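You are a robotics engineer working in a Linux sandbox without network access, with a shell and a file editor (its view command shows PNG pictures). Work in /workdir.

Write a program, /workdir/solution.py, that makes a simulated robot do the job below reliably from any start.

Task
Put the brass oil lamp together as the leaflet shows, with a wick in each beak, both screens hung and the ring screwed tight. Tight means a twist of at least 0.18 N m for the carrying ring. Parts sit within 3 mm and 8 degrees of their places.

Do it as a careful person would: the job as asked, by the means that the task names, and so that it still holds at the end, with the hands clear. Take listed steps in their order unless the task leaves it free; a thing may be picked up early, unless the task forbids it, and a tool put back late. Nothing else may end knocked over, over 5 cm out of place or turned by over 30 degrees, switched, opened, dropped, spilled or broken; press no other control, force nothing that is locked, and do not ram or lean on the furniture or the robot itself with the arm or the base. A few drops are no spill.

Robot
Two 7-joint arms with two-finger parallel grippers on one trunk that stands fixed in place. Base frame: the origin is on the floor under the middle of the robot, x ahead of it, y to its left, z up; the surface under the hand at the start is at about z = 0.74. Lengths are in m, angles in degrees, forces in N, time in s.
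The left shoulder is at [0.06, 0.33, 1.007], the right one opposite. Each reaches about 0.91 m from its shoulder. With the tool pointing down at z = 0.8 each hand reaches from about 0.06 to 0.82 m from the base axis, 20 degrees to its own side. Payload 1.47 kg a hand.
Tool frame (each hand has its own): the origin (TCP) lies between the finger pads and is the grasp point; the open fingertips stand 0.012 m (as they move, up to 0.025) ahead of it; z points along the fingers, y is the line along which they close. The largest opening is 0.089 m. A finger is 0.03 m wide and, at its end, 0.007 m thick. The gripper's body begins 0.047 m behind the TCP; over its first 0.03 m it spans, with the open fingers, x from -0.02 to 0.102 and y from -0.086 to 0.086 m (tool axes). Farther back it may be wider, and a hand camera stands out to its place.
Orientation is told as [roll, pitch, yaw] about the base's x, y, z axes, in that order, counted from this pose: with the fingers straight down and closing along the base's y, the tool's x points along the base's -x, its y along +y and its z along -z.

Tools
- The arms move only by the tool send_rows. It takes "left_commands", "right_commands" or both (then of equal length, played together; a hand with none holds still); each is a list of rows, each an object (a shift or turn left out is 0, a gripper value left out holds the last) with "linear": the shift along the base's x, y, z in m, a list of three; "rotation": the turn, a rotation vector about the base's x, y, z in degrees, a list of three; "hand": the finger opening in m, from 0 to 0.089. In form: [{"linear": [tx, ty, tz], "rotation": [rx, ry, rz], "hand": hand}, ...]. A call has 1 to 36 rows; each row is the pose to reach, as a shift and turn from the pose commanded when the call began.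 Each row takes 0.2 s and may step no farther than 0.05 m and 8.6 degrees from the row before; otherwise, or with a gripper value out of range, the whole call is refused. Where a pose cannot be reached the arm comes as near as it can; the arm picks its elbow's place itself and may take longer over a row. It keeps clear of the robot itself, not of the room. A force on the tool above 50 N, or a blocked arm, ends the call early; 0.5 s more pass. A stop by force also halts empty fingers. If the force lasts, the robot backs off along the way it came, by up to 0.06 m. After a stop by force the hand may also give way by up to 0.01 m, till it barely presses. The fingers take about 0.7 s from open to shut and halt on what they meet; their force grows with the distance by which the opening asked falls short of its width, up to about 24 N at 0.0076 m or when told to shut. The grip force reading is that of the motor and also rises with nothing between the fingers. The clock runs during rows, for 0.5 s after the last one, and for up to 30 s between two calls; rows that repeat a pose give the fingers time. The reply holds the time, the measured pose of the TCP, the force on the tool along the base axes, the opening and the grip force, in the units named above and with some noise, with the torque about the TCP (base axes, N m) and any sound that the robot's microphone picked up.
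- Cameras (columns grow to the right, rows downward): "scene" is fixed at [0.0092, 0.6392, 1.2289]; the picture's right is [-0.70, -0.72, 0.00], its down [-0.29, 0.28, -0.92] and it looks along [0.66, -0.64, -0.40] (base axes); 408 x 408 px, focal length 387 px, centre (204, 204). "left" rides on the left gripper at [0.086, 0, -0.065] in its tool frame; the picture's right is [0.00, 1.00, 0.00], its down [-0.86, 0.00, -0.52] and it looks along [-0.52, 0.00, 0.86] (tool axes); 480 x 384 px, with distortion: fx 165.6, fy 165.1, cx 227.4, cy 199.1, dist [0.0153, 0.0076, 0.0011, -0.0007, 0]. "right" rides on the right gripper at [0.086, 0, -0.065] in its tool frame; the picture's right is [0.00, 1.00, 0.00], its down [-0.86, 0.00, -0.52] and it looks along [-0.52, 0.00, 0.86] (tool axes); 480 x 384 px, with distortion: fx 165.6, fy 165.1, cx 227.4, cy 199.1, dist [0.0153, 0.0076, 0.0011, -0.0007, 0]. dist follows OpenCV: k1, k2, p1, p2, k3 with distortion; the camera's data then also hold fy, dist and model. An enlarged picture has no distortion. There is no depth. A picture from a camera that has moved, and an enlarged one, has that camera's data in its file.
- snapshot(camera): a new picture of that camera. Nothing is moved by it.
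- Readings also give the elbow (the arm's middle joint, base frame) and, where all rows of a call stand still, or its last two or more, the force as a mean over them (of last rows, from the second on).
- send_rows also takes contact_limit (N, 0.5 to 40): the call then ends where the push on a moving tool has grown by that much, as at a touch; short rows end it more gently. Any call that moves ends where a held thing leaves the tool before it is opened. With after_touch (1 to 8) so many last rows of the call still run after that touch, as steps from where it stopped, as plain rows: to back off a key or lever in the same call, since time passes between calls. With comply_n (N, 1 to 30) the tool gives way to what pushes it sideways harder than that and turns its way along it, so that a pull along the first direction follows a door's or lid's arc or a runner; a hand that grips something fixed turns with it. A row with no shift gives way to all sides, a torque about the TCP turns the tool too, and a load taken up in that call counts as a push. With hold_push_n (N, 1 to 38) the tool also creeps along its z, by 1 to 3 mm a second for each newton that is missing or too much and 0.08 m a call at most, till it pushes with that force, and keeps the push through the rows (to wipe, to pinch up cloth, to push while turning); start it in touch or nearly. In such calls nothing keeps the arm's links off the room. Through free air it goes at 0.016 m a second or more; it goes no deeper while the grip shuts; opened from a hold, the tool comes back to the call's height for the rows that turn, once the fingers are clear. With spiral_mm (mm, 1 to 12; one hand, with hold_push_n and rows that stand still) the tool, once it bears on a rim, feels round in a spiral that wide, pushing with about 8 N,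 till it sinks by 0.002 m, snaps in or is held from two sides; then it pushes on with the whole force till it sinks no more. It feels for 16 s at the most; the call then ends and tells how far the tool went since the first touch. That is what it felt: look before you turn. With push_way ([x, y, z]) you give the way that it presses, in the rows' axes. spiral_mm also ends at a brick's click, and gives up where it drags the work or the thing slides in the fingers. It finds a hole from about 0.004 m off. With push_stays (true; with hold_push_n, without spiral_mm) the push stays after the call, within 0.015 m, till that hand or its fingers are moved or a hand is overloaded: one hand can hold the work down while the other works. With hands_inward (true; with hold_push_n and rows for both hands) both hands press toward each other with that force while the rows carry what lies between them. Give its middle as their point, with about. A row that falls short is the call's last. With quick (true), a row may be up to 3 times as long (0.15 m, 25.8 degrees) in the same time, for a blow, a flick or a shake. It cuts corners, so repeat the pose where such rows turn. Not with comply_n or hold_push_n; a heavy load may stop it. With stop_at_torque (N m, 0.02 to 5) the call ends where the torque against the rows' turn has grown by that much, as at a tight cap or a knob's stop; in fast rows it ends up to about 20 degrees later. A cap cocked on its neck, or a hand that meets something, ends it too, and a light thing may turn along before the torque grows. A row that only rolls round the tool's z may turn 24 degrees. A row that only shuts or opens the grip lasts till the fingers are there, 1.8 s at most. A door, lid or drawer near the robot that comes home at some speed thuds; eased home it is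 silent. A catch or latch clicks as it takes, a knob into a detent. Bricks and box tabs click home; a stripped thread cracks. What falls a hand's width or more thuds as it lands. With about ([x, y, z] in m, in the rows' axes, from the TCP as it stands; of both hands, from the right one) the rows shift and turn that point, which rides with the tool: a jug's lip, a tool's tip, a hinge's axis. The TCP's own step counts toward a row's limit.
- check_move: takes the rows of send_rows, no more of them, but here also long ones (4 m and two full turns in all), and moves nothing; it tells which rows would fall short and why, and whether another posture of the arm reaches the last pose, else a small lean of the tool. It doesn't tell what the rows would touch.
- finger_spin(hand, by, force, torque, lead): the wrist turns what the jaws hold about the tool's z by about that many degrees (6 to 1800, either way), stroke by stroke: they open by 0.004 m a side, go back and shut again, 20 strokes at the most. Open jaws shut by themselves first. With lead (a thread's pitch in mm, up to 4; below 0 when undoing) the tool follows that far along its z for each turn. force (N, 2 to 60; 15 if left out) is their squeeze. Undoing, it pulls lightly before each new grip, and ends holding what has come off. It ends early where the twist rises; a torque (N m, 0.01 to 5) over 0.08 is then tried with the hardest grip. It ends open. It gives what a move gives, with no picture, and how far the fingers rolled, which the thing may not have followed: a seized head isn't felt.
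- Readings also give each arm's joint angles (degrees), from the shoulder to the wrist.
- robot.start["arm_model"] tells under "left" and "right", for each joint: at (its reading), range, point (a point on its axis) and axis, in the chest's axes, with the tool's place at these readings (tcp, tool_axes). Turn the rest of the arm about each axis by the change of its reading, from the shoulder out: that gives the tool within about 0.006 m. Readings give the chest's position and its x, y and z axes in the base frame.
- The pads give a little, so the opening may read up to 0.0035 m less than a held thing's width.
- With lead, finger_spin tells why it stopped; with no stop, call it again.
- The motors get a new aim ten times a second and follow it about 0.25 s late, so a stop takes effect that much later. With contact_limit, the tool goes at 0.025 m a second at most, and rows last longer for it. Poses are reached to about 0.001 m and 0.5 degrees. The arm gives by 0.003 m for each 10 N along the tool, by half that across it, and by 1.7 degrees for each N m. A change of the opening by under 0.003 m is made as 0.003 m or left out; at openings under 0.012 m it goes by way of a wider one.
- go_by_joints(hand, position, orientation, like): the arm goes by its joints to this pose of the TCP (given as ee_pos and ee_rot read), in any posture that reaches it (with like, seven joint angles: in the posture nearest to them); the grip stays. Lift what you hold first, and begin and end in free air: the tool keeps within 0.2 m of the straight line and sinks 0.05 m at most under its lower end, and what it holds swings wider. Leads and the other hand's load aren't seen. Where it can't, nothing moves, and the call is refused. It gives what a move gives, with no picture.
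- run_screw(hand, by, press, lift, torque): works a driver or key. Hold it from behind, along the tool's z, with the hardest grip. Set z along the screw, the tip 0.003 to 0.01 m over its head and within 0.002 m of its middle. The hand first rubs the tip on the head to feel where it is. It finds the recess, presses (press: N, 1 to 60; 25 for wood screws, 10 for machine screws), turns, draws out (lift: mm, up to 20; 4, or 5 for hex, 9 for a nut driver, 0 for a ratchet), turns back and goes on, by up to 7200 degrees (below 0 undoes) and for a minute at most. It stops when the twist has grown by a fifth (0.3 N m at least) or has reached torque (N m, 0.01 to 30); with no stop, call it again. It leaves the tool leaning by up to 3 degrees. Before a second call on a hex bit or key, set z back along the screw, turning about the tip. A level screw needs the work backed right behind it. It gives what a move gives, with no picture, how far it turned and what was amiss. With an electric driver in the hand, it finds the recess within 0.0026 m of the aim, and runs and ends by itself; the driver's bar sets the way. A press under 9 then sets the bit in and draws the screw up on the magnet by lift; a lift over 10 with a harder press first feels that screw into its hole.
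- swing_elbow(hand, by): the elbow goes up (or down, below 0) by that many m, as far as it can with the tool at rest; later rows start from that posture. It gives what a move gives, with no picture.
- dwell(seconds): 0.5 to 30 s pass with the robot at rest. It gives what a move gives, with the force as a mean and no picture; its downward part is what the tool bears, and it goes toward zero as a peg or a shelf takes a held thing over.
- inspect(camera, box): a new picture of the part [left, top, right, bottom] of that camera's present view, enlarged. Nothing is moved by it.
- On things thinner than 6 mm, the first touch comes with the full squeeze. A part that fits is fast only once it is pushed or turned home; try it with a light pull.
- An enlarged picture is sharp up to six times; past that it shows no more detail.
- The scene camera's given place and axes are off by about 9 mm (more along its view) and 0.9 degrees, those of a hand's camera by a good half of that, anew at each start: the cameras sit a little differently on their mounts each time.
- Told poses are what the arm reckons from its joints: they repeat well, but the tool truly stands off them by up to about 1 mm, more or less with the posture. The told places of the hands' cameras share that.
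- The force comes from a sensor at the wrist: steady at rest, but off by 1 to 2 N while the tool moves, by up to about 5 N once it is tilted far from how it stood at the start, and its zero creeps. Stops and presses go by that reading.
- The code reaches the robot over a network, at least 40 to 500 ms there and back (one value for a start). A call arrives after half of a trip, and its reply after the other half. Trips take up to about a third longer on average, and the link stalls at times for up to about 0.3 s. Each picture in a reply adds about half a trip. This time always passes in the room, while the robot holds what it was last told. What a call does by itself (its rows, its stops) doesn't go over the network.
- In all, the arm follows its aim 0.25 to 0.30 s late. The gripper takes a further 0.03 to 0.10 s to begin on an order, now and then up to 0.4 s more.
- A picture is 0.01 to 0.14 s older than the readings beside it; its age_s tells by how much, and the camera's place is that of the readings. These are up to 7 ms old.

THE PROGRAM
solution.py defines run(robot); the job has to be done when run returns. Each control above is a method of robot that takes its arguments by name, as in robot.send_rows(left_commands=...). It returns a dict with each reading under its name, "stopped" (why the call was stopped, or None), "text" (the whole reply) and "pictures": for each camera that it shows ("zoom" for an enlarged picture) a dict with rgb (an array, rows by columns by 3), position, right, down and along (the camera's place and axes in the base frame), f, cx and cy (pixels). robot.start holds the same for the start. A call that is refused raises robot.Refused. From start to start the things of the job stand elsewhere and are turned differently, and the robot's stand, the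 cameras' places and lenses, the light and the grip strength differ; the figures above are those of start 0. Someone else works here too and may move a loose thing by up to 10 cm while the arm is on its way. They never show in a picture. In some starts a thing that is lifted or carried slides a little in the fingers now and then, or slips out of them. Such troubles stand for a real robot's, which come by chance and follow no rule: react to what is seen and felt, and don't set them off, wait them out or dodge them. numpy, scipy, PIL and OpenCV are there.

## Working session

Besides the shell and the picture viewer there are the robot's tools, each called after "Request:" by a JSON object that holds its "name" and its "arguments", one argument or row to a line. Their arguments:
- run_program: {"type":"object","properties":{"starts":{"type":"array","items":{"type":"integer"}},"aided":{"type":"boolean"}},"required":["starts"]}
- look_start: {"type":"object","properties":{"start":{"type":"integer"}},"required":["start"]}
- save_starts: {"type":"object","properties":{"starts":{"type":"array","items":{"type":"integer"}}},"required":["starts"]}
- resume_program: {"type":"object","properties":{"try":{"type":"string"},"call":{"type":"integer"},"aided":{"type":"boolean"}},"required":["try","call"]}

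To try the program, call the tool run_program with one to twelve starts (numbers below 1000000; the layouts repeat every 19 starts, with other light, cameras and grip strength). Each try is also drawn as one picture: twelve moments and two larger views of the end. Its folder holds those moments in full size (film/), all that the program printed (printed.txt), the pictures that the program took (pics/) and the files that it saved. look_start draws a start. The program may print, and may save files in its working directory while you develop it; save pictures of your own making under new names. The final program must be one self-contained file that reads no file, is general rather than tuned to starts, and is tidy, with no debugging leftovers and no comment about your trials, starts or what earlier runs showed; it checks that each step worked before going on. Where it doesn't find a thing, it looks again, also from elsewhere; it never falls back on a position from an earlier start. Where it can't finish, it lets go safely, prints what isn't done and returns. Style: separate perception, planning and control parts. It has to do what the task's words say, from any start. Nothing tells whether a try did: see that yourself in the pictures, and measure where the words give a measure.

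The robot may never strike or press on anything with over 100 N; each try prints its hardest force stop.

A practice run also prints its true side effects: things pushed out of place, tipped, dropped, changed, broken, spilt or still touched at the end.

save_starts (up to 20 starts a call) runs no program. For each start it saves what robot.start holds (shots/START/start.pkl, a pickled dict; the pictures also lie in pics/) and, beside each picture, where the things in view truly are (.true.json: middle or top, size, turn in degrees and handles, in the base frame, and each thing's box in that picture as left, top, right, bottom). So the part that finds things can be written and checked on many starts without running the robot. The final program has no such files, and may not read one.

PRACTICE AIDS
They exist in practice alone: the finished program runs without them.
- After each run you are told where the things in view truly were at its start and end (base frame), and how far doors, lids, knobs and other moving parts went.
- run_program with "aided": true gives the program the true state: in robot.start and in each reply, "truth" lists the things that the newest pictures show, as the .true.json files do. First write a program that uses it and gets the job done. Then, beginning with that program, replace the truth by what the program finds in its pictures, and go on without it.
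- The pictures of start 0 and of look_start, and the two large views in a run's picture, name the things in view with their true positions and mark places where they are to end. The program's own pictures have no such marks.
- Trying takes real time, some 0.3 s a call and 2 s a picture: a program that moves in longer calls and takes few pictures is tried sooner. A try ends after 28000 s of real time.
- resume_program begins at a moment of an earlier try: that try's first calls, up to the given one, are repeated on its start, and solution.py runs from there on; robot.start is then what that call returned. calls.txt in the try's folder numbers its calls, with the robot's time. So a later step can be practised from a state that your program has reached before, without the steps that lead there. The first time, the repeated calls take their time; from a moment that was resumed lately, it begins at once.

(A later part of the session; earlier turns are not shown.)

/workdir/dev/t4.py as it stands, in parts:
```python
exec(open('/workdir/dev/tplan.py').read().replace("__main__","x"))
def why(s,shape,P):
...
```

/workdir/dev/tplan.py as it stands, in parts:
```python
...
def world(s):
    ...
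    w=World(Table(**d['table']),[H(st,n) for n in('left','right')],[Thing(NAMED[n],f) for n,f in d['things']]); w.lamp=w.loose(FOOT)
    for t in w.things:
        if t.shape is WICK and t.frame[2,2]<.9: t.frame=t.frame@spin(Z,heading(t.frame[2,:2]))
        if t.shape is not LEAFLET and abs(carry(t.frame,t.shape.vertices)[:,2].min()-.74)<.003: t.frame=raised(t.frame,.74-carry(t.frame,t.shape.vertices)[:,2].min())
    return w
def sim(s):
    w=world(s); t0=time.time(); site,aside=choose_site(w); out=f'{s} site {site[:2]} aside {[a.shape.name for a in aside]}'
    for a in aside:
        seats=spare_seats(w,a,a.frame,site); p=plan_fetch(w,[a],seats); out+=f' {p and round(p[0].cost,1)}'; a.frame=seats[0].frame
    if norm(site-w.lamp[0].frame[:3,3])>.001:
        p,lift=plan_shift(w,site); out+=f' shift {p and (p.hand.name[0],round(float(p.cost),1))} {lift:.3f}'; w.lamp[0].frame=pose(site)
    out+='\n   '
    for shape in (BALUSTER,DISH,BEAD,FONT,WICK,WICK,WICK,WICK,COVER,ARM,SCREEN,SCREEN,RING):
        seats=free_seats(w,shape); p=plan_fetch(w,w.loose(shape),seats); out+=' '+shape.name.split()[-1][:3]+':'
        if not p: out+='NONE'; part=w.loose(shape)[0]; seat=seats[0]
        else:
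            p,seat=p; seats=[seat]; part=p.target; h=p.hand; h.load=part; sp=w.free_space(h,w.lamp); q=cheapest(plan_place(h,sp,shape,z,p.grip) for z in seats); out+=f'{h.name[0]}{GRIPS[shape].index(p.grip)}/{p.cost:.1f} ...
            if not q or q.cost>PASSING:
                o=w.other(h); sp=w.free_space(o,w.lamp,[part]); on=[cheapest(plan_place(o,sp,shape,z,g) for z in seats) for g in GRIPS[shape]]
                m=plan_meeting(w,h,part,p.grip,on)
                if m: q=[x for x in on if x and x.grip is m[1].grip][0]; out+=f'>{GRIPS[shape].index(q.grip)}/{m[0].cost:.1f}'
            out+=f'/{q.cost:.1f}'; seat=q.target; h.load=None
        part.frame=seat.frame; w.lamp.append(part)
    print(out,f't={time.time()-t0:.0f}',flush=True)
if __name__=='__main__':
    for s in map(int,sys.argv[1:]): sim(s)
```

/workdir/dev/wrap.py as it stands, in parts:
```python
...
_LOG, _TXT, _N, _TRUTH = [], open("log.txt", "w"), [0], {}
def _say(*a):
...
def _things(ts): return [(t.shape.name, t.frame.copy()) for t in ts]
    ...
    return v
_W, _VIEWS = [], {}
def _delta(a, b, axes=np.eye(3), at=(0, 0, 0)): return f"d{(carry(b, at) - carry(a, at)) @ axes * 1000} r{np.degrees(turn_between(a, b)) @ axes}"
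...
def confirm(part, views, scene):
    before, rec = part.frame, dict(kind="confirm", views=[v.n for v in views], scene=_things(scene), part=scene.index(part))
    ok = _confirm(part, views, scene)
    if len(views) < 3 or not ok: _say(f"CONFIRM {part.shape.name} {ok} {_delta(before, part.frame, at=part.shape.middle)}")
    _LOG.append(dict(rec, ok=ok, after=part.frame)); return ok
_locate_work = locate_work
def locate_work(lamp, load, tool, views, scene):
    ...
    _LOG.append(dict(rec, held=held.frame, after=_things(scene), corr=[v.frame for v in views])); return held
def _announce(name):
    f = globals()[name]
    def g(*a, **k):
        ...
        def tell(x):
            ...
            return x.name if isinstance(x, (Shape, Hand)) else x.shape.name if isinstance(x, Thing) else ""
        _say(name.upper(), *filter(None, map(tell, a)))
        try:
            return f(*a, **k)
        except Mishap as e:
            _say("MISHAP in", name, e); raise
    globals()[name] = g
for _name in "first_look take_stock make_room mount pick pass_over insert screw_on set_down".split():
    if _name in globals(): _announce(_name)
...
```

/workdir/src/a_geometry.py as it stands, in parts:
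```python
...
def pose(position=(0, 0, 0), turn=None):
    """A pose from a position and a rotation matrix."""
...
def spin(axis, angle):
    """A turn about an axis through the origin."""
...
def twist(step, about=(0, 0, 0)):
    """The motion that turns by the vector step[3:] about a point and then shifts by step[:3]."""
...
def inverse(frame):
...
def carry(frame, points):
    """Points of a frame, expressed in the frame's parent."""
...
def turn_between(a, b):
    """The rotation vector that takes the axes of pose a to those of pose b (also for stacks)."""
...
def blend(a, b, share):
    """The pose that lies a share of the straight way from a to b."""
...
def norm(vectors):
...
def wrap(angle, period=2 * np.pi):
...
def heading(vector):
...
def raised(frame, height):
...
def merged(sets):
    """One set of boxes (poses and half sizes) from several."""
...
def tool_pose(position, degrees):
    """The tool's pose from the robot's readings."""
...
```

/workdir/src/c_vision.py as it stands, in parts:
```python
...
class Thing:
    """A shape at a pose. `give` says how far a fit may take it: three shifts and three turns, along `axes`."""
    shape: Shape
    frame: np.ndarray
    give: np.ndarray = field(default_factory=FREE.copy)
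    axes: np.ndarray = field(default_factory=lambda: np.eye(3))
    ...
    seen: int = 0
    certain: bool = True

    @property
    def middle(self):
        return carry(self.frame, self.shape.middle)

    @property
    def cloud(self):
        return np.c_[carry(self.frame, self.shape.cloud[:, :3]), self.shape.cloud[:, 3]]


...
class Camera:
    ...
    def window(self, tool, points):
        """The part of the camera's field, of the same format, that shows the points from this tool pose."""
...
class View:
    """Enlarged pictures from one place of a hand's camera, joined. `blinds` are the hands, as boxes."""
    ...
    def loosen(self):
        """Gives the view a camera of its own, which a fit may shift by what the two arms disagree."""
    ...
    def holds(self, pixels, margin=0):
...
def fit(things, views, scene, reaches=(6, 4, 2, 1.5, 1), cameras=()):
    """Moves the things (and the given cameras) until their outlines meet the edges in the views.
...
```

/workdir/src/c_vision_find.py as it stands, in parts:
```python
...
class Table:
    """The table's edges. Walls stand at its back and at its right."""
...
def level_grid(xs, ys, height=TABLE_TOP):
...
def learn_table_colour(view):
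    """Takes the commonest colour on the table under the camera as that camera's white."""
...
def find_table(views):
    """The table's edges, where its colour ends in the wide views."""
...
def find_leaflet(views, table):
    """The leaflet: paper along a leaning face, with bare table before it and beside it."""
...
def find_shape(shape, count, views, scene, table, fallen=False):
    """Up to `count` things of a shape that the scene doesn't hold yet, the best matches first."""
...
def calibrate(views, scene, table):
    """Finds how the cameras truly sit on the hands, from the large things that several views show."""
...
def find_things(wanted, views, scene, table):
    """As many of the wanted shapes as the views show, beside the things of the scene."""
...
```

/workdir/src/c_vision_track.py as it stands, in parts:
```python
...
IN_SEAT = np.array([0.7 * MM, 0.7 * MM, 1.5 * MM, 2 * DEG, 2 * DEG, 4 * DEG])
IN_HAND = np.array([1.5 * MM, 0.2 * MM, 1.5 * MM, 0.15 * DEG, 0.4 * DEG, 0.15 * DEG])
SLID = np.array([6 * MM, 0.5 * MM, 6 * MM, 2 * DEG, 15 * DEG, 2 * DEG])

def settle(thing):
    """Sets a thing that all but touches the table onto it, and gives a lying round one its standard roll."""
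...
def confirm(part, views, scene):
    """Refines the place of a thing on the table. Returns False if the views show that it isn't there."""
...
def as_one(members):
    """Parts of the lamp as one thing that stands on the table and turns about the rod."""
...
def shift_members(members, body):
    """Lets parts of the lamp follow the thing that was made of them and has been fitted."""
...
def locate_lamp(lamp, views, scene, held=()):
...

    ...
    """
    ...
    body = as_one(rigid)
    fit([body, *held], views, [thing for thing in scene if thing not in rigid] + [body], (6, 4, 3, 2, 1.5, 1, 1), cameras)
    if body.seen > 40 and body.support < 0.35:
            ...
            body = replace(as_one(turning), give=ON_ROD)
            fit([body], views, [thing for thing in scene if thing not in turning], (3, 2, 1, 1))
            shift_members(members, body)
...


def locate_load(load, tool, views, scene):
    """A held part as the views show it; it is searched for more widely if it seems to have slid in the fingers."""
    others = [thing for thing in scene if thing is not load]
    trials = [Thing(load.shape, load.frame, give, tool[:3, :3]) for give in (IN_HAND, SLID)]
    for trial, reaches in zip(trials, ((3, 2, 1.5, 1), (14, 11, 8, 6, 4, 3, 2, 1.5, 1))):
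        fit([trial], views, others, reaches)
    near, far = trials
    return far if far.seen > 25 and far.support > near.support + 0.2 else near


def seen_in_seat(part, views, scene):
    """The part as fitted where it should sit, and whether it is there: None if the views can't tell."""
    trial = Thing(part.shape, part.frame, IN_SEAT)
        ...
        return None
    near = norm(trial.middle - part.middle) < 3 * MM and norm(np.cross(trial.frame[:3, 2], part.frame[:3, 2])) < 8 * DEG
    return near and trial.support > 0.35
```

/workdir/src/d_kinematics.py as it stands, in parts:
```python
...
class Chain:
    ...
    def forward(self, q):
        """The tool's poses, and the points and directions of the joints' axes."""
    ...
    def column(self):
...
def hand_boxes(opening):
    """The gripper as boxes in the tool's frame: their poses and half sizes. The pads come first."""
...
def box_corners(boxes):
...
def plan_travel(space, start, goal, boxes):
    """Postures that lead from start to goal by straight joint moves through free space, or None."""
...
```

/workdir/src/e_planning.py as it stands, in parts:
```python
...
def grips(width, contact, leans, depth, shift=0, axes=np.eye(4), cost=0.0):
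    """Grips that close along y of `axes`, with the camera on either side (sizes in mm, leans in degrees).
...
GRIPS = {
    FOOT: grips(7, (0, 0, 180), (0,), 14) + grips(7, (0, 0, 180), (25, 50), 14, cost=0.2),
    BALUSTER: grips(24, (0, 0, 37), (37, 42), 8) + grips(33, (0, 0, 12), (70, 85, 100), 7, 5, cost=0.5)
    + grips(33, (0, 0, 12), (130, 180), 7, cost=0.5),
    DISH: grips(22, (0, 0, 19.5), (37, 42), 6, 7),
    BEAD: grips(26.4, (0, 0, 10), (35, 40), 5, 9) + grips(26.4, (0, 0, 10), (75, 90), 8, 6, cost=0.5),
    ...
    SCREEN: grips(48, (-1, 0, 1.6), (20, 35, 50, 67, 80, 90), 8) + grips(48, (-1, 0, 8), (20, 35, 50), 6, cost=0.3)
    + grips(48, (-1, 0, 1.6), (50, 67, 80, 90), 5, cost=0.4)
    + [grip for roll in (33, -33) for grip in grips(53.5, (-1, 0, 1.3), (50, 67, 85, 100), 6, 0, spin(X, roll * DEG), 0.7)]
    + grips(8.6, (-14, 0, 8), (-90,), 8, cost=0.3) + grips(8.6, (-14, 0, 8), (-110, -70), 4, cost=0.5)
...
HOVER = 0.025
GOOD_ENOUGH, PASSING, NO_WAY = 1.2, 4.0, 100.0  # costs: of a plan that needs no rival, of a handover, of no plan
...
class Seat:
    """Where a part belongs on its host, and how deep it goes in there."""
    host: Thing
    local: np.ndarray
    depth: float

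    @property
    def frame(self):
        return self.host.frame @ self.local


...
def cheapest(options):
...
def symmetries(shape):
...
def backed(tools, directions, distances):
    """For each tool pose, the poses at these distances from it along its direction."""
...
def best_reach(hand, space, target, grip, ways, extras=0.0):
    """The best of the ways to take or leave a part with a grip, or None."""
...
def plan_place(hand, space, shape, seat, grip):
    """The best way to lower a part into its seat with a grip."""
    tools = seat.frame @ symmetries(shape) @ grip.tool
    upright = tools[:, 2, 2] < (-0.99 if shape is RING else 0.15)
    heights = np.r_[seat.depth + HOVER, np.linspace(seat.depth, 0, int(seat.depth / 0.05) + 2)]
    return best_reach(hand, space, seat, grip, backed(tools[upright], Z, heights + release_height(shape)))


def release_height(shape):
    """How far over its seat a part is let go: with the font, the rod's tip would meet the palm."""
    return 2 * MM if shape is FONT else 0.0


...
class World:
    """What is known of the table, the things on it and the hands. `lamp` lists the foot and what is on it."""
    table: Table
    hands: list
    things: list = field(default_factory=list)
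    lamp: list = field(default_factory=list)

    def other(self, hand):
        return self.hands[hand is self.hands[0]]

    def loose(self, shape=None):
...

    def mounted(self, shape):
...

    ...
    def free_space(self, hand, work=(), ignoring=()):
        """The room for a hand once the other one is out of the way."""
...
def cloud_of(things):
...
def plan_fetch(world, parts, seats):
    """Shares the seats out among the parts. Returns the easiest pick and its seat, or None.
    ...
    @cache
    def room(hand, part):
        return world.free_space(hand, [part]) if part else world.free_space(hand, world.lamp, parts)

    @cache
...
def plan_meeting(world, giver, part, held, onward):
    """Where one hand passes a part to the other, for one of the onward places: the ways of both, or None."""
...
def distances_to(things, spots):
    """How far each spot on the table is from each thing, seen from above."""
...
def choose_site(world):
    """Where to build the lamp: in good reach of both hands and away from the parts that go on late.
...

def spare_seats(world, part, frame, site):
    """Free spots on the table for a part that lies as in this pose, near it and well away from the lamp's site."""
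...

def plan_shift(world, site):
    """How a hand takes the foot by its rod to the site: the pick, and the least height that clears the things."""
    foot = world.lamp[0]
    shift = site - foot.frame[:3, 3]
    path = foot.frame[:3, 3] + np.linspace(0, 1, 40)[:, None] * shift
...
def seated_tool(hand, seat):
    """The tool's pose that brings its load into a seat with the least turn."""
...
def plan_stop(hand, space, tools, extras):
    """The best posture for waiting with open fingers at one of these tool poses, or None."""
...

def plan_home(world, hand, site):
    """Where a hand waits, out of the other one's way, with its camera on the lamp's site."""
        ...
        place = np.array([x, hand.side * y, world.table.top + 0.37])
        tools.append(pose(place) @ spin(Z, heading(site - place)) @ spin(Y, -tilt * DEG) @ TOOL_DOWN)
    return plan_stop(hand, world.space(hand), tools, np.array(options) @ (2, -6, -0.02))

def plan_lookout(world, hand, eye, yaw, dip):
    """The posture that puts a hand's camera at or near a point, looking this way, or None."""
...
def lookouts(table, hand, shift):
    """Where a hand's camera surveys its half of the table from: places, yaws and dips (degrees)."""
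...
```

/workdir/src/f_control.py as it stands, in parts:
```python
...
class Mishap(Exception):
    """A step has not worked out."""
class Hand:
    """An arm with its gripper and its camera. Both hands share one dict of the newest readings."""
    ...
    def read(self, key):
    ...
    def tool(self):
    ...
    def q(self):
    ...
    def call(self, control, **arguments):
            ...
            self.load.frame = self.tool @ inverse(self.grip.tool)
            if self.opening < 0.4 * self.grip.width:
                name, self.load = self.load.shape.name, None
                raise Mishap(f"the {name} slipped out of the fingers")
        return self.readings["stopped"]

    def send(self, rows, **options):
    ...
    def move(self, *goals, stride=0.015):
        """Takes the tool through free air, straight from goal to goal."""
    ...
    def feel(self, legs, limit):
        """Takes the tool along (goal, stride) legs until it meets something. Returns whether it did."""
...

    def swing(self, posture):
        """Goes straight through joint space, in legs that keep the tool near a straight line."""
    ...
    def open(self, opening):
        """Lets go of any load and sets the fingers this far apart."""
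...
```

View /workdir/v/a.png

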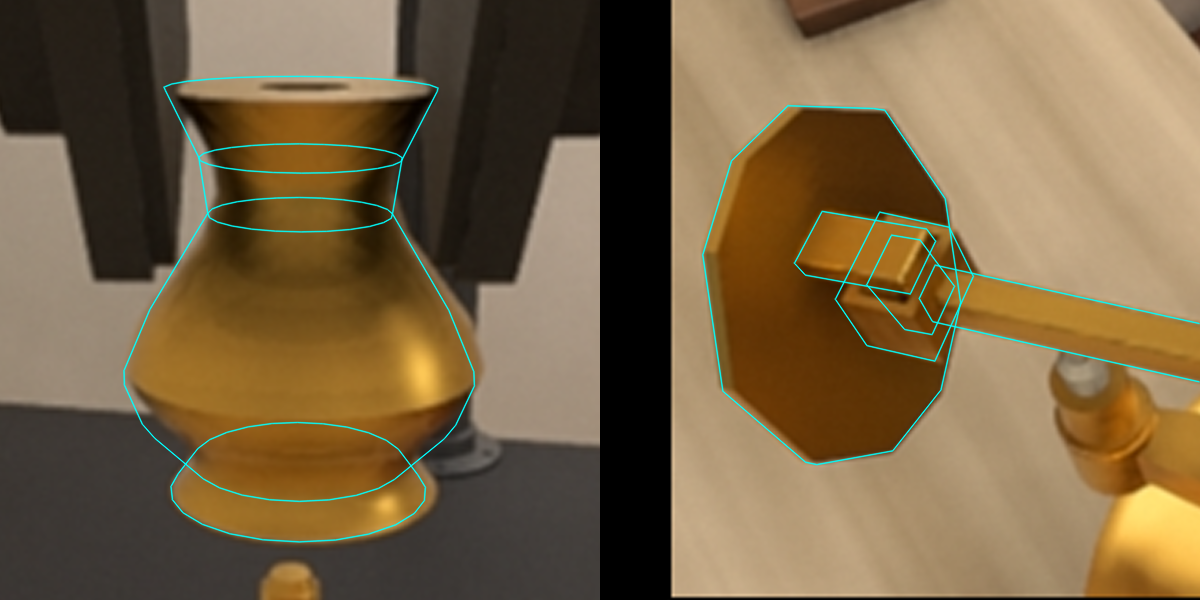

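```bash
cd /workdir && python3 - <<'EOF'
p='src/c_vision_track.py'; s=open(p).read()
s=s.replace("IN_HAND = np.array([1.5 * MM, 0.2 * MM, 1.5 * MM,","IN_HAND = np.array([1.5 * MM, 0.7 * MM, 1.5 * MM,")
s=s.replace("SLID = np.array([6 * MM, 0.5 * MM,","SLID = np.array([6 * MM, 0.7 * MM,")
s=s.replace("< 3 * MM and norm(np.cross(trial.frame[:3, 2], part.frame[:3, 2])) < 8 * DEG","< 4 * MM and norm(np.cross(trial.frame[:3, 2], part.frame[:3, 2])) < 12 * DEG")
s=s.replace('"""The part as fitted where it should sit, and whether it is there: None if the views can\'t tell."""','"""Whether a part is where it should sit on the lamp, or None if the views can\'t tell."""')
a=s.index('def locate_load'); b=s.index('def seen_in_seat')
s=s[:a]+'''def locate_load(load, tool, views, scene):
    """A held part, ready to be fitted: where it is meant to be, or where it has slid to in the fingers."""
    others = [thing for thing in scene if thing is not load]
    near, far = (Thing(load.shape, load.frame, give, tool[:3, :3]) for give in (IN_HAND, SLID))
    fit([near], views, others, (4, 3, 2, 1.5, 1))
    fit([far], views, others, (14, 11, 8, 6, 4, 3, 2, 1.5, 1))
    return replace(far, give=IN_HAND) if far.seen > 25 and far.support > near.support + 0.2 else replace(near, frame=load.frame)


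'''+s[b:]
s=s.replace('''    fit([body, *held], views, [thing for thing in scene if thing not in rigid] + [body], (6, 4, 3, 2, 1.5, 1, 1), cameras)''',
'''    others = [thing for thing in scene if thing not in rigid]
    fit([body, *held], views, others + [body, *held], (6, 4, 3, 2, 1.5, 1, 1), cameras)''')
s=s.replace("fit([body], views, [thing for thing in scene if thing not in turning], (3, 2, 1, 1))","fit([body], views, [thing for thing in scene if thing not in turning] + list(held), (3, 2, 1, 1))")
open(p,'w').write(s)

p='src/e_planning.py'; s=open(p).read()
s=s.replace('''    + grips(48, (-1, 0, 1.6), (50, 67, 80, 90), 5, cost=0.4)
''','''    + grips(48, (-1, 0, 1.6), (50, 67, 80, 90), 5, cost=0.4) + grips(48, (-1, 0, 1.6), (20, 35, 50), 6, -9, cost=0.4)
''')
s=s.replace('''    """Where a part belongs on its host, and how deep it goes in there."""
    host: Thing
    local: np.ndarray
    depth: float

    @property
    def frame(self):
        return self.host.frame @ self.local
''','''    """Where a part is to go, on a host or else on the table, and how deep it goes in there."""
    host: Thing | None
    local: np.ndarray
    depth: float

    @property
    def frame(self):
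        return self.host.frame @ self.local if self.host else self.local

    def frames(self, shape):
        """All the poses in which a part of this shape fills the seat; on the table it may face any way."""
        frames = self.frame @ symmetries(shape)
        if self.host or (self.frame[2, 2] > 0.99 and not shape.order):
            return frames
        turns = [twist(np.r_[0, 0, 0, 0, 0, yaw], carry(self.frame, shape.middle)) for yaw in np.arange(12) * 30 * DEG]
        return np.concatenate([turn @ frames for turn in turns])
''')
s=s.replace('''    tools = seat.frame @ symmetries(shape) @ grip.tool
    upright = tools[:, 2, 2] < (-0.99 if shape is RING else 0.15)
    heights = np.r_[seat.depth + HOVER, np.linspace(seat.depth, 0, int(seat.depth / 0.05) + 2)]
    return best_reach(hand, space, seat, grip, backed(tools[upright], Z, heights + release_height(shape)))


def release_height(shape):
    """How far over its seat a part is let go: with the font, the rod's tip would meet the palm."""
    return 2 * MM if shape is FONT else 0.0
''','''    tools = seat.frames(shape) @ grip.tool
    upright = tools[:, 2, 2] < (-0.99 if shape is RING and seat.host else 0.15)
    heights = np.r_[seat.depth + HOVER, np.linspace(seat.depth, 0, int(seat.depth / 0.05) + 2)]
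    return best_reach(hand, space, seat, grip, backed(tools[upright], Z, heights + release_height(shape, seat)))


def release_height(shape, seat):
    """How far over its seat a part is let go: with the font on the rod, the rod's tip would meet the palm."""
    return 2 * MM if shape is FONT and seat.host else 0.0
''')
s=s.replace('''    """What is known of the table, the things on it and the hands. `lamp` lists the foot and what is on it."""''','''    """What is known of the table, the things on it and the hands.

    `lamp` lists the foot and what is on it; `site` is where it is to be built.
    """''')
s=s.replace('''    lamp: list = field(default_factory=list)

    def other''','''    lamp: list = field(default_factory=list)
    site: np.ndarray = field(default_factory=lambda: np.array([0.5, 0, TABLE_TOP]))

    def other''')
s=s.replace('''    def room(hand, part):
        return world.free_space(hand, [part]) if part else world.free_space(hand, world.lamp, parts)
''','''    def room(hand, part):
        return world.free_space(hand, [part]) if part else world.free_space(hand, world.lamp, parts)
''')
a=s.index('def spare_seats'); b=s.index('def plan_shift')
s=s[:a]+'''def spare_seats(world, part, frames):
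    """Free spots on the table for a part that lies as in these poses, near it and well away from the lamp's site."""
    table, shape = world.table, part.shape
    spots = level_grid(np.arange(table.front, table.back, 0.03), np.arange(table.right, table.left, 0.03)).reshape(-1, 3)
    room = distances_to([thing for thing in world.things if thing is not part], spots).min(axis=0) - shape.radius
    reach = np.min([norm(spots - hand.chain.shoulder) for hand in world.hands], axis=0)
    costs = norm((spots - part.middle)[:, :2]) + 4 * np.maximum(0.06 - room, 0) + 2 * np.maximum(reach - 0.55, 0)
    costs += 10 * (~table.holds(spots, shape.radius + 0.04) | (room < 0.025) | (norm(spots - world.site) < shape.radius + 0.15))
    seats = []
    for _ in range(2):
        spot = spots[np.argmin(costs)]
        costs += 5 * (norm(spots - spot) < 0.15)
        for frame in frames:
            low = np.r_[carry(frame, shape.middle)[:2], carry(frame, shape.vertices)[:, 2].min()]
            seats.append(Seat(None, pose(spot - low) @ frame, 0.05))
    return seats


def natural_rest(shape):
    """How a part is best left on the table: upright, or a screen face up on its hook."""
    return spin(Y, -67 * DEG) if shape is SCREEN else np.eye(4)


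def plan_aside(world, part):
    """The pick and the spare seat for moving a loose part out of the way, or None."""
    return plan_fetch(world, [part], spare_seats(world, part, [part.frame, natural_rest(part.shape)]))


def plan_clearing(world, parts):
    """A move that may free one of these parts: that of a close neighbour, or of the part itself. None if there is none."""
    points = cloud_of(parts)
    others = [thing for thing in world.loose() if thing.shape in GRIPS and thing not in parts]
    gaps = {thing: distances_to([thing], points).min() for thing in others}
    crowding = sorted((thing for thing in others if gaps[thing] < 0.05), key=gaps.get)
    return next(filter(None, (plan_aside(world, thing) for thing in crowding + parts)), None)


'''+s[b:]
s=s.replace('''def plan_shift(world, site):
    """How a hand takes the foot by its rod to the site: the pick, and the least height that clears the things."""
    foot = world.lamp[0]
    shift = site - foot.frame[:3, 3]''','''def plan_shift(world):
    """How a hand takes the foot by its rod to the site: the pick, and the least height that clears the things."""
    foot = world.lamp[0]
    shift = (world.site - foot.frame[:3, 3]) * (1, 1, 0)''')
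s=s.replace('''def plan_home(world, hand, site):''','''def plan_home(world, hand):''').replace("heading(site - place)","heading(world.site - place)")
s=s.replace('''    return plan_stop(hand, world.space(hand), tools, np.array(options) @ (2, -6, -0.02))''','''    posture = plan_stop(hand, world.space(hand), tools, np.array(options) @ (2, -6, -0.02))
    return hand.home if posture is None else posture''')
open(p,'w').write(s)

p='src/f_control.py'; s=open(p).read()
s=s.replace('''            if self.opening < 0.4 * self.grip.width:
                name, self.load = self.load.shape.name, None
                raise Mishap(f"the {name} slipped out of the fingers")''','''            if self.opening < 0.4 * self.grip.width:
                lost, self.load = self.load, None
                lost.frame = raised(lost.frame, TABLE_TOP - lost.cloud[:, 2].min())
                raise Mishap(f"the {lost.shape.name} slipped out of the fingers")''')
s=s.replace('''    def swing(self, posture):''','''    def wriggle(self):
        """Presses the load down while feeling about for the way in."""
        self.send([{}] * 2, hold_push_n=5, spiral_mm=2.5, push_way=[0, 0, -1])

    def roll(self, degrees, stride, **options):
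        """Turns the tool about its own axis, clockwise as seen from behind. Returns why it stopped early, or None."""
        axis, count = self.tool[:3, 2], int(np.ceil(abs(degrees) / stride))
        return self.send([{"rotation": (axis * degrees * (i + 1) / count).tolist()} for i in range(count)], **options)

    def swing(self, posture):''')
s=s.replace('''    @property
    def boxes(self):''','''    @property
    def torque(self):
        """The twist against a clockwise roll, in N m."""
        return -self.read("wrist_torque") @ self.tool[:3, 2]

    @property
    def boxes(self):''')
open(p,'w').write(s)
EOF
cat > src/g_job.py <<'EOF'


# ======================================================================================
# The job: moving about and looking
# ======================================================================================

SURVEY_WINDOWS = ((32, 70, 232, 230), (222, 70, 422, 230))
SURVEY_SHIFTS = ((0, 0), (0.07, 0.08), (-0.05, -0.1))


def travel(world, hand, posture):
    route = None if posture is None else plan_travel(world.space(hand), hand.q, posture, hand.boxes)
    if route is None:
        raise Mishap(f"the {hand.name} arm has no free way")
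    for goal in route:
        hand.swing(goal)


def park(world, hand):
    if abs(hand.tool - hand.chain.forward(hand.home)[0]).max() > 0.02:
        travel(world, hand, hand.home)
    hand.open(FULL_OPENING)


def approach(world, reach):
    """Takes an empty hand to the entry of a piece of work, with its fingers set for it."""
    hand = reach.hand
    hand.open(min(hand.opening, reach.opening))
    travel(world, hand, reach.posture)
    hand.open(reach.opening)


def view_through(world, hand, windows):
    pictures = [hand.picture(window) for window in windows]
    blinds = []
    for each in world.hands:
        poses, halves = hand_boxes(each.opening)
        blinds.append([column[:-2 if each is hand else None] for column in (each.tool @ poses, halves + MM)])
    return View(pictures, hand.camera, merged(blinds))


def look(world, hand, things, margin=0.012):
    """An enlarged view of the things."""
    corners = [carry(thing.frame, box_corners((thing.shape.boxes[0], thing.shape.boxes[1] + margin))) for thing in things]
    return view_through(world, hand, [hand.camera.window(hand.tool, np.vstack(corners))])


def look_twice(world, hand, things):
    """Views of the things from a hand and from the other one."""
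    return [look(world, each, things) for each in (hand, world.other(hand))]


def survey(world, shift):
    """Views of the whole table from both hands."""
    views = []
    for hand in world.hands:
        park(world, world.other(hand))
        for lookout in lookouts(world.table, hand, shift):
            posture = plan_lookout(world, hand, *lookout)
            if posture is not None:
                travel(world, hand, posture)
                hand.open(FULL_OPENING)
                views.append(view_through(world, hand, SURVEY_WINDOWS))
    return views


def first_look(world):
    """Finds the table and the things on it, and how the cameras sit."""
    hands, top, wide = world.hands, world.table.top, []
    world.things = [Thing(UNSEEN, pose((0.3, 0, top)))]
    for hand in hands:
        hand.move(raised(hand.tool, max(top + 0.35 - hand.tool[2, 3], 0)), stride=0.03)
    for hand in hands:
        tools = [tool_pose((0.4, hand.side * 0.25, top + 0.38), (0, 0, hand.side * yaw)) for yaw in (0, 10, 20)]
        travel(world, hand, plan_stop(hand, world.space(hand), tools, np.arange(3)))
        wide.append(view_through(world, hand, [(0, 0, *hand.camera.size)]))
        learn_table_colour(wide[-1])
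    world.table = find_table(wide)
    world.things.append(find_leaflet(wide, world.table))
    for hand in hands:
        hand.home = plan_home(world, hand)
    views = survey(world, SURVEY_SHIFTS[0])
    scene = [find_leaflet(wide + views, world.table)]
    calibrate(views, scene, world.table)
    things = []
    for shift in (None, *SURVEY_SHIFTS[1:]):
        if missing(things):
            views += survey(world, shift) if shift else []
            things += find_things(missing(things), views, scene + things, world.table)
            fit(things, views, things + scene, (2, 1.5, 1, 1), [hand.camera for hand in hands])
    world.things = [settle(thing) for thing in things] + [find_leaflet(wide + views, world.table)]
    world.lamp = world.loose(FOOT)


def missing(things):
    shapes = [thing.shape for thing in things]
    return [shape for shape, count in STOCK.items() for _ in range(count - shapes.count(shape))]


def find_lamp(world, views):
    """Finds the lamp again, where it was or elsewhere. Returns whether the views show it."""
    body = as_one(world.lamp)
    others = [thing for thing in world.things if thing not in world.lamp and thing.certain]
    if not confirm(body, views, others):
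        body = next(iter(find_shape(body.shape, 1, views, others, world.table)), None)
    if body:
        shift_members(world.lamp, body)
    return body is not None


def take_stock(world):
    """Looks the table and the lamp over again, from other places too, for whatever is not where it was."""
    views, doubted = [], [part for part in world.lamp[1:] if not part.certain]
    world.lamp = [part for part in world.lamp if part not in doubted]
    for shift in SURVEY_SHIFTS:
        views += survey(world, shift)
        lamp_found = find_lamp(world, views)
        for thing in world.loose():
            if thing.shape.colour == BRASS and not (thing.certain and confirm(thing, views, world.things)):
                world.things.remove(thing)
        shape = next_shape(world)
        for seat in free_seats(world, shape) if shape in missing(world.things) else ():
            part = Thing(shape, seat.frame)
            if seen_in_seat(part, views, world.things):
                world.things.append(part)
                world.lamp.append(part)
        world.things += map(settle, find_things(missing(world.things), views, world.things, world.table))
        if lamp_found and not missing(world.things):
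            return


# ======================================================================================
# The job: handling parts
# ======================================================================================

TIGHT, AIMED_TORQUE = 0.18, 0.29  # N m; under a much harder twist the whole lamp would turn


def pick(world, reach):
    """Grips a part on the table, looking at it on the way down. Returns the tool's pose at the entry."""
    hand, part = reach.hand, reach.target
    park(world, world.other(hand))
    approach(world, reach)
    way, planned, part.certain = reach.way, part.frame, False
    try:
        for start, end in ((1, 0.45), (0.45, 0.06)):
            if not confirm(part, [look(world, hand, [part])], world.things):
                raise Mishap(f"the {part.shape.name} is not where it was")
            way = part.frame @ inverse(planned) @ reach.way
            legs = [(blend(way[-1], way[0], start), 1.5 * MM), (blend(way[-1], way[0], end), 5 * MM)]
            if met := hand.feel(legs + [(way[-1], 1.5 * MM)] * (start < 1), 4):
                if norm((hand.tool - way[-1])[:3, 3]) > 3 * MM:
                    raise Mishap(f"the hand met something over the {part.shape.name}")
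        if met:
            hand.move(raised(hand.tool, 1.5 * MM))
        hand.grasp(part, reach.grip)
    except Mishap:
        hand.open(reach.opening)
        hand.move(way[0])
        raise
    return way[0]


def pass_over(world, giver, seat):
    """Hands a held part to the other hand, in a grip with which that one can seat it. Returns whether it could."""
    part, taker = giver.load, world.other(giver)
    space = world.free_space(taker, world.lamp, [part])
    onward = [plan_place(taker, space, part.shape, seat, grip) for grip in GRIPS[part.shape]]
    meeting = plan_meeting(world, giver, part, giver.grip, onward)
    if meeting is None:
        return False
    giving, taking = meeting
    travel(world, giver, giving.posture)
    approach(world, taking)
    views = look_twice(world, taker, [part])
    held = locate_load(part, giver.tool, views, world.things)
    fit([held], views, [thing for thing in world.things if thing is not part], cameras=[views[1].loosen()])
    way = held.frame @ giver.grip.tool @ inverse(giving.way[0]) @ taking.way
    try:
        taker.move(way[0], way[1])
        if taker.feel([(way[-1], 3 * MM)], 4):
            raise Mishap(f"the {taker.name} hand met something on its way to the {part.shape.name}")
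        part.frame = held.frame
        taker.grasp(part, taking.grip)
    except Mishap:
        taker.open(taking.opening)
        taker.move(way[0])
        raise
    giver.open(giving.opening)
    giver.move(giver.tool @ inverse(giving.way[0]) @ giving.way[-1])
    park(world, giver)
    return True


def align(world, hand, seat):
    """Brings a held part just over its seat by what both hands see. Returns the tool's pose at the seat."""
    part = hand.load
    for height in (seat.depth + 10 * MM, seat.depth + 4 * MM):
        things = [part, Thing(part.shape, raised(seat.frame, max(seat.depth - part.shape.height - 0.01, 0)))]
        views = look_twice(world, hand, things + [seat.host] * (seat.host.shape is not FOOT))
        held = locate_load(part, hand.tool, views, world.things)
        if not locate_lamp(world.lamp, views, [thing for thing in world.things if thing is not part], [held]):
            raise Mishap("the lamp is not where it was")
        hand.grip, part.frame = replace(hand.grip, tool=inverse(held.frame) @ hand.tool), held.frame
        goal = seated_tool(hand, seat)
        hand.move(raised(goal, max(hand.tool[2, 3] - goal[2, 3], height)), raised(goal, height), stride=5 * MM)
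    return goal


def lower(hand, goal, seat):
    """Lowers a held part towards its seat, slowly where it may catch. Returns whether it has got there."""
    stop = release_height(hand.load.shape, seat)
    leeway = stop + (5 * MM if hand.load.shape is RING else 2.5 * MM)
    marks = ((seat.depth - 19 * MM, 1.3 * MM), (stop + 3 * MM, 5 * MM), (stop or -4 * MM, MM))
    for chances in (2, 1, 0):
        start = hand.tool
        height = start[2, 3] - goal[2, 3]
        legs = [(raised(start, mark - height), stride) for mark, stride in marks if marks[-1][0] <= mark < height]
        met = hand.feel(legs, 4.5)
        if hand.tool[2, 3] - goal[2, 3] < leeway:
            return met or seat.host.shape is FOOT
        if chances:
            hand.wriggle()
            if hand.tool[2, 3] - goal[2, 3] < leeway:
                return True
    return False


def insert(world, hand, seat):
    """Puts a held part into its seat and keeps hold of it. Returns the tool's pose for that."""
    for _ in range(3):
        goal = align(world, hand, seat)
        if lower(hand, goal, seat):
            return goal
        hand.move(raised(hand.tool, goal[2, 3] + seat.depth + HOVER - hand.tool[2, 3]), stride=5 * MM)
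    raise Mishap(f"the {hand.load.shape.name} does not go into its seat")


def screw_down(hand, goal):
    """Turns the ring, which the hand holds on the rod's thread, in half turns until it is tight."""
    ring, grip = hand.load, hand.grip
    for _ in range(16):
        rest = hand.torque
        if hand.roll(180, 8, hold_push_n=3, stop_at_torque=0.12) or hand.torque - rest > 0.1:
            break
        hand.open(ring.shape.boxes[1][1:, 0].max() + grip.width + 0.045)
        hand.roll(-180, 20)
        hand.move(goal)
        hand.grasp(ring, grip)
    hand.open(grip.width + 0.012)
    rest = hand.torque
    hand.grasp(ring, grip)
    torques = [0.0]
    while len(torques) < 18 and np.mean(torques[-2:]) < AIMED_TORQUE:
        hand.roll(7, 7)
        torques.append(hand.torque - rest)
    return np.mean(torques[-2:]) > TIGHT + 0.03


def put_on(world, place):
    """Mounts a held part on the lamp, draws back and looks whether it sits there."""
    hand, seat, part = place.hand, place.target, place.hand.load
    travel(world, hand, np.r_[place.posture[:6], -160 * DEG * hand.chain.roll_sense] if part.shape is RING else place.posture)
    goal = insert(world, hand, seat)
    frame = goal @ inverse(hand.grip.tool)
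    if part.shape is RING:
        world.tight = screw_down(hand, goal)
        frame = pose(frame[:3, 3], (hand.tool @ inverse(hand.grip.tool))[:3, :3])
    hand.open(place.opening)
    part.frame = frame
    world.lamp.append(part)
    hand.move(raised(hand.tool, seat.depth + HOVER))
    views = look_twice(world, hand, [part] + [seat.host] * (seat.host.shape is not FOOT))
    part.certain = locate_lamp(world.lamp, views, world.things) and seen_in_seat(part, views, world.things) is not False
    if not part.certain:
        raise Mishap(f"the {part.shape.name} is not seen in its seat")


def put_down(world, place):
    """Sets a held part on the table."""
    hand, part, goal = place.hand, place.hand.load, place.way[-1]
    travel(world, hand, place.posture)
    hand.feel([(raised(goal, 6 * MM), 5 * MM), (raised(goal, -3 * MM), MM)], 3)
    hand.open(place.opening)
    settle(part)
    hand.move(place.way[0])
    part.certain = confirm(part, [look(world, hand, [part])], world.things)
    if not part.certain:
        raise Mishap(f"the {part.shape.name} has not stayed where it was put")


def transfer(world, reach, seat):
    """Takes a part from the table to a seat, by way of the other hand if need be."""
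    hand, shape = reach.hand, reach.target.shape
    hand.move(pick(world, reach), stride=0.01)
    place = plan_place(hand, world.space(hand, work=world.lamp), shape, seat, hand.grip)
    if (place is None or place.cost > PASSING) and pass_over(world, hand, seat):
        hand = world.other(hand)
        place = plan_place(hand, world.space(hand, work=world.lamp), shape, seat, hand.grip)
    if place is None:
        raise Mishap(f"the {shape.name} is not held in a way to seat it")
    (put_on if seat.host else put_down)(world, place)


def unload(world, hand):
    """Gets rid of a held part, on any free spot and in any way that it can lie."""
    part = hand.load
    level = part.frame
    seats = spare_seats(world, part, [natural_rest(part.shape), level])
    place = cheapest(plan_place(hand, world.space(hand), part.shape, seat, hand.grip) for seat in seats)
    if place is None:
        raise Mishap(f"there is no room for the {part.shape.name}")
    put_down(world, place)


# ======================================================================================
# The job: its steps
# ======================================================================================

ORDER = (BALUSTER, DISH, BEAD, FONT, WICK, COVER, ARM, SCREEN, RING)


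def next_shape(world):
    return next((shape for shape in ORDER if len(world.mounted(shape)) < STOCK[shape]), None)


def make_room(world):
    """Brings the foot to a site that both hands reach well, and clears that first."""
    foot = world.lamp[0]
    world.site, blocking = choose_site(world)
    for hand in world.hands:
        hand.home = plan_home(world, hand)
    for part in blocking:
        plan = plan_aside(world, part)
        if plan is None:
            raise Mishap(f"no hand can move the {part.shape.name} aside")
        transfer(world, *plan)
    if norm(world.site - foot.frame[:3, 3]) > 2 * MM:
        reach, lift = plan_shift(world)
        if reach is None:
            raise Mishap("no hand can move the foot")
        hand = reach.hand
        pick(world, reach)
        goal = pose((world.site - foot.frame[:3, 3]) * (1, 1, 0)) @ hand.tool
        hand.move(raised(hand.tool, lift + 4 * MM), stride=4 * MM)
        hand.move(raised(goal, lift + 4 * MM), stride=0.012)
        hand.feel([(raised(goal, 8 * MM), 4 * MM), (raised(goal, -4 * MM), MM)], 10)
        hand.open(reach.opening)
        foot.frame = pose((*foot.frame[:2, 3], world.table.top))
        hand.move(raised(goal, 0.085))
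        if not confirm(foot, [look(world, hand, [foot])], world.things):
            raise Mishap("the foot is not where it was put")


def mount_next(world):
    """Puts the next part on the lamp, or moves something that keeps the hands from it."""
    shape = next_shape(world)
    parts = world.loose(shape)
    if not parts:
        raise Mishap(f"no {shape.name} is to be seen")
    plan = plan_fetch(world, parts, free_seats(world, shape)) or plan_clearing(world, parts)
    if plan is None:
        raise Mishap(f"no hand can get the {shape.name} to its seat")
    transfer(world, *plan)


def recover(world):
    for hand in world.hands:
        if hand.load:
            park(world, world.other(hand))
            unload(world, hand)
    take_stock(world)


def assemble(world):
    first_look(world)
    if not world.lamp:
        raise Mishap("the foot is not to be seen")
    ready, troubled, mishaps = False, False, 0
    for _ in range(40):
        try:
            if troubled:
                recover(world)
            troubled = False
            if not ready:
                make_room(world)
                ready = True
            if next_shape(world) is None:
                return
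            mount_next(world)
        except Mishap as mishap:
            print(f"Trying again: {mishap}.")
            troubled, mishaps = True, mishaps + 1
            if mishaps > 8:
                raise


def run(robot):
    readings = dict(robot.start)
    hands = [Hand(robot, name, readings) for name in ("left", "right")]
    world = World(Table(0.2, 0.9, min(-0.55, hands[1].read("elbow")[1] - 0.12), 0.7), hands)
    try:
        assemble(world)
    except Mishap as mishap:
        print(f"Giving up: {mishap}.")
    for hand in hands:
        try:
            if hand.load:
                unload(world, hand)
            park(world, hand)
        except Mishap as mishap:
            print(f"The {hand.name} hand could not be cleared: {mishap}.")
    undone = [f"{shape.name} not mounted" for shape in missing(world.lamp) if shape in ORDER] + ["ring not tight"] * (not world.tight)
    print("Not done: " + ", ".join(undone) + "." if undone else "The lamp is put together.")
EOF
python3 - <<'EOF'
p='/workdir/src/e_planning.py'; s=open(p).read()
s=s.replace('''    site: np.ndarray = field(default_factory=lambda: np.array([0.5, 0, TABLE_TOP]))
''','''    site: np.ndarray = field(default_factory=lambda: np.array([0.5, 0, TABLE_TOP]))
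    tight: bool = False
''')
open(p,'w').write(s)
p='/workdir/src/g_job.py'; s=open(p).read()
s=s.replace("hand.open(ring.shape.boxes[1][1:, 0].max() + grip.width + 0.045)","hand.open(RING_CLEARANCE)")
s=s.replace("TIGHT, AIMED_TORQUE =","RING_CLEARANCE = 0.058  # the opening at which the fingers turn freely round the ring\nTIGHT, AIMED_TORQUE =")
s=s.replace('''    level = part.frame
    seats = spare_seats(world, part, [natural_rest(part.shape), level])''','''    seats = spare_seats(world, part, [natural_rest(part.shape), part.rest])''')
s=s.replace('''        hand.grasp(part, reach.grip)
    except Mishap:
        hand.open(reach.opening)''','''        part.rest = part.frame
        hand.grasp(part, reach.grip)
    except Mishap:
        hand.open(reach.opening)''')
s=s.replace('"""Gets rid of a held part, on any free spot and in any way that it can lie."""','"""Sets a held part down on a free spot, as it lay before or as it lies best."""')
open(p,'w').write(s)
p='/workdir/src/c_vision.py'; s=open(p).read()
s=s.replace("    certain: bool = True\n","    certain: bool = True\n    rest: np.ndarray = None\n")
s=s.replace('''    """A shape at a pose. `give` says how far a fit may take it: three shifts and three turns, along `axes`."""''','''    """A shape at a pose. `give` says how far a fit may take it: three shifts and three turns, along `axes`.

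    It is not `certain` while it is being handled; `rest` is then the pose in which it lay.
    """''')
open(p,'w').write(s)

p='/workdir/dev/wrap.py'; s=open(p).read()
a=s.index('_locate_work = locate_work'); b=s.index('def _announce')
s=s[:a]+'''_locate_load = locate_load
_LAST = {}
def locate_load(load, tool, views, scene):
    held = _locate_load(load, tool, views, scene)
    _LAST.update(load=load, frame=load.frame, tool=tool)
    if held.frame is not load.frame: _say(f"SLID {load.shape.name} {_delta(load.frame, held.frame, tool[:3, :3], load.shape.middle)} sup {held.support:.2f}/{held.seen}")
    return held
_locate_lamp = locate_lamp
def locate_lamp(lamp, views, scene, held=()):
    before = [t.frame for t in lamp]
    ok = _locate_lamp(lamp, views, scene, held)
    msg = [f"{h.shape.name.split()[-1]} {_delta(_LAST['frame'], h.frame, _LAST['tool'][:3, :3], h.shape.middle)} s{h.support:.2f}/{h.seen}" for h in held]
    msg += [f"| {t.shape.name.split()[-1]} " + (f"{(t.frame - b)[:2, 3] * 1000}" if t.shape is FOOT else f"{np.degrees(turn_between(b, t.frame))[2]:.1f}") for t, b in zip(lamp, before) if t.shape in (FOOT, FONT, ARM)]
    _say(f"LOCATE#{len(_LOG)}" if held else f"LAMP#{len(_LOG)}", *msg, "" if ok else "NO LAMP")
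    sc = list(scene) + list(held)
    _LOG.append(dict(kind="locate", views=[v.n for v in views], after=_things(sc), lamp=[sc.index(t) for t in lamp], part=len(sc) - 1 if held else sc.index(lamp[-1]),
                     held=held[0].frame if held else lamp[-1].frame, corr=[v.frame for v in views], before=before)); return ok
_seen_in_seat = seen_in_seat
def seen_in_seat(part, views, scene):
    ok = _seen_in_seat(part, views, scene)
    t = Thing(part.shape, part.frame, IN_SEAT); fit([t], views, [x for x in scene if x is not part], (3, 2.5, 2, 1.5, 1))
    _say(f"SEATED {part.shape.name} {ok} {_delta(part.frame, t.frame, at=part.shape.middle)} s{t.support:.2f}/{t.seen}"); return ok
'''+s[b:]
s=s.replace("part=scene.index(part))\n    ok = _confirm","part=scene.index(part) if part in scene else None)\n    ok = _confirm")
s=s.replace("scene=_things(scene), part=scene.index(part) if","scene=_things(scene), shape=part.shape.name, part=scene.index(part) if")
s=s.replace('"first_look take_stock make_room mount pick pass_over insert screw_on set_down"','"first_look take_stock make_room mount_next pick pass_over put_on screw_down put_down unload plan_clearing"')
s=s.replace('''        _say(name.upper(), *filter(None, map(tell, a)))''','''        _say(name.upper(), *filter(None, map(tell, a)), getattr(next_shape(a[0]), "name", "") if name == "mount_next" else "")''')
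s=s.replace('''            return f(*a, **k)
        except Mishap''','''            result = f(*a, **k)
            if name in ("take_stock", "first_look"): _say("STOCK missing", [x.name for x in missing(a[0].things)], *[f"{t.shape.name.split()[-1]}{t.middle * 1000}t{np.degrees(np.arccos(np.clip(t.frame[2, 2], -1, 1))):.0f}" for t in a[0].loose() if name == "take_stock" and t.seen and t.shape.colour == BRASS and t not in _KNOWN]); _KNOWN[:] = a[0].things
            return result
        except Mishap''')
s=s.replace("_W, _VIEWS = [], {}","_W, _VIEWS, _KNOWN = [], {}, []")
open(p,'w').write(s)
p='/workdir/dev/tplan.py'; s=open(p).read()
a=s.index("    for t in w.things:"); b=s.index("if __name__")
s=s[:a]+'''    for t in w.things:
        if t.shape is not LEAFLET: settle(t)
    for h in w.hands: h.camera=None; h.q=h.home=plan_home(w,h)
    return w
def do(w,p,seat):
    part=p.target; shape=part.shape; h=p.hand; h.load=part; q=plan_place(h,w.free_space(h,w.lamp),shape,seat,p.grip); out=f'{h.name[0]}{GRIPS[shape].index(p.grip)}/{p.cost:.1f}'
    if not q or q.cost>PASSING:
        o=w.other(h); sp=w.free_space(o,w.lamp,[part]); on=[plan_place(o,sp,shape,seat,g) for g in GRIPS[shape]]
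        m=plan_meeting(w,h,part,p.grip,on)
        if m: q=[x for x in on if x and x.grip is m[1].grip][0]; out+=f'>{GRIPS[shape].index(q.grip)}/{m[0].cost:.1f}'
    h.load=None
    if not q: return out+'/NOPLACE'
    if seat.host: part.frame=seat.frame; w.lamp.append(part)
    else: part.frame=q.way[-1]@inverse(q.grip.tool); settle(part)
    return out+f'/{q.cost:.1f}'
def sim(s,w=None):
    w=w or world(s); t0=time.time(); w.site,aside=choose_site(w); out=f'{s} site {w.site[:2]} aside {[a.shape.name for a in aside]}'
    for h in w.hands: h.q=h.home=plan_home(w,h)
    for a in aside: p=plan_aside(w,a); out+=' '+(do(w,*p) if p else 'NONE')
    if norm(w.site-w.lamp[0].frame[:3,3])>.002:
        p,lift=plan_shift(w); out+=f' shift {p and (p.hand.name[0],round(float(p.cost),1))} {lift:.3f}'; w.lamp[0].frame=pose(w.site)
    out+=' |'
    for _ in range(18):
        shape=next_shape(w)
        if not shape: break
        parts=w.loose(shape); seats=free_seats(w,shape); p=plan_fetch(w,parts,seats); tag=shape.name.split()[-1][:3]
        if not p: p=plan_clearing(w,parts); tag+=f'!CLEAR({p and p[0].target.shape.name})'
        if not p: parts[0].frame=seats[0].frame; w.lamp.append(parts[0]); out+=f' {tag}:NONE'
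        else: out+=f' {tag}:'+do(w,*p)
    print(out,f't={time.time()-t0:.0f}',flush=True)
'''+s[b:]
open(p,'w').write(s)
EOF
export OMP_NUM_THREADS=1 OPENBLAS_NUM_THREADS=1; (python3 dev/tplan.py 4 6 9 12 > /tmp/a.txt 2>&1 & python3 dev/tplan.py 11 16 18 14 > /tmp/b.txt 2>&1; wait); cat /tmp/a.txt /tmp/b.txt
```

```text
4 site [ 0.41 -0.09] aside [] shift ('r', 0.0) 0.008 | bal:l1/0.1/0.1 dis:l0/0.2/0.1 bea:l0/0.1/0.1 fon:l0/0.0/0.7 hol:r0/0.0/0.0 hol:r0/0.0/0.0 hol:r0/0.1/0.0 hol!CLEAR(screen):r4/0.2/0.0 hol:r6/0.5/0.5 cov:l2/0.4/0.4 arm:r0/0.0/0.0 scr:r4/0.0/0.2 scr:r54/1.1>12/0.8/0.3 rin:r3/0.0>0/0.7/0.0 t=21
6 site [0.37 0.08] aside [] shift ('r', 0.0) 0.034 | bal:l1/0.1/0.0 dis:r0/0.2/0.1 bea:r0/0.2/0.1 fon:r0/0.0/0.7 hol:r0/0.0/0.0 hol:r0/0.0/0.0 hol:r0/0.0/0.0 hol:r0/0.0/0.0 cov:l0/0.0/0.0 arm:l0/0.0/0.0 scr:r5/0.4/0.1 scr!CLEAR(None):NONE rin:l3/0.6>0/0.8/0.0 t=14
9 site [ 0.45 -0.08] aside [] | bal:r1/0.1/0.0 dis:r0/0.2/0.1 bea:r0/0.1/0.1 fon:l0/0.0/0.7 hol:r0/0.0/0.0 hol:l0/0.0/0.0 hol:l0/0.0/0.0 hol:r0/0.0/0.0 cov:r0/0.0/0.0 arm:r0/0.2/0.0 scr:r4/0.1/0.2 scr:r52/1.3>26/0.7/0.4 rin:r2/0.0>0/0.7/0.0 t=24
12 site [ 0.48 -0.04] aside [] shift ('r', 0.0) 0.008 | bal:l1/0.0/0.1 dis:l0/0.2/0.1 bea:r0/0.1/0.1 fon:l0/0.4/0.7 hol:r0/0.0/0.0 hol:l0/0.0/0.0 hol:l0/0.1/0.0 hol:r2/0.9/0.4 cov:l0/0.0/0.0 arm:r0/0.0/0.0 scr:r4/0.1/0.2 scr:r53/0.8>27/0.6/0.6 rin:r2/0.0>0/0.7/0.0 t=29
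11 site [0.42 0.02] aside [] shift ('l', 0.0) 0.008 | bal:r1/0.0/0.1 dis:l0/0.2/0.1 bea:r0/0.1/0.1 fon:l0/0.0/0.7 hol:l0/0.0/0.0 hol:r0/0.2/0.0 hol:r0/0.4/0.0 hol:r0/0.5/0.0 cov:r2/0.3/0.4 arm:r0/0.0/0.0 scr:l48/0.6>25/1.0/0.6 scr!CLEAR(screen):r20/1.4/0.4 scr:r4/0.0/0.2 rin:r3/0.0>0/0.6/0.0 t=29
16 site [0.42 0.03] aside [] shift ('r', 0.0) 0.050 | bal:l1/0.1/0.0 dis:r0/0.2/0.1 bea:l0/0.1/0.1 fon:l0/0.0/0.7 hol:r0/0.0/0.0 hol:r0/0.5/0.0 hol:r0/0.6/0.0 hol:r0/0.6/0.0 cov:l2/0.4/0.4 arm:r0/0.7/0.0 scr:r7/0.7/0.2 scr:r52/0.9>26/0.6/0.9 rin:r3/0.0>0/0.6/0.0 t=31
18 site [ 0.43 -0.05] aside [] shift ('r', 0.0) 0.032 | bal:r1/0.0/0.0 dis:l0/0.2/0.1 bea:r0/0.2/0.1 fon:l0/0.0/0.7 hol:r0/0.0/0.0 hol:r0/0.0/0.0 hol:l0/0.0/0.0 hol:l0/0.0/0.0 cov:l2/0.3/0.4 arm:r0/0.1/0.0 scr:r4/0.2/0.2 scr!CLEAR(None):NONE rin:r2/0.0>0/0.6/0.0 t=19
14 site [ 0.52 -0.02] aside [] shift ('r', 0.0) 0.008 | bal:l1/0.0/0.1 dis:r0/0.2/0.1 bea:r0/0.1/0.1 fon:l0/0.0/0.7 hol:r0/0.0/0.0 hol:r0/0.1/0.0 hol:r0/0.4/0.0 hol:l0/1.5/0.0 cov:l4/0.6/0.5 arm:r0/0.0/0.0 scr:r21/1.4/0.6 scr:r52/0.9>26/0.7/0.5 rin:r2/0.0>0/0.7/0.0 t=24
```

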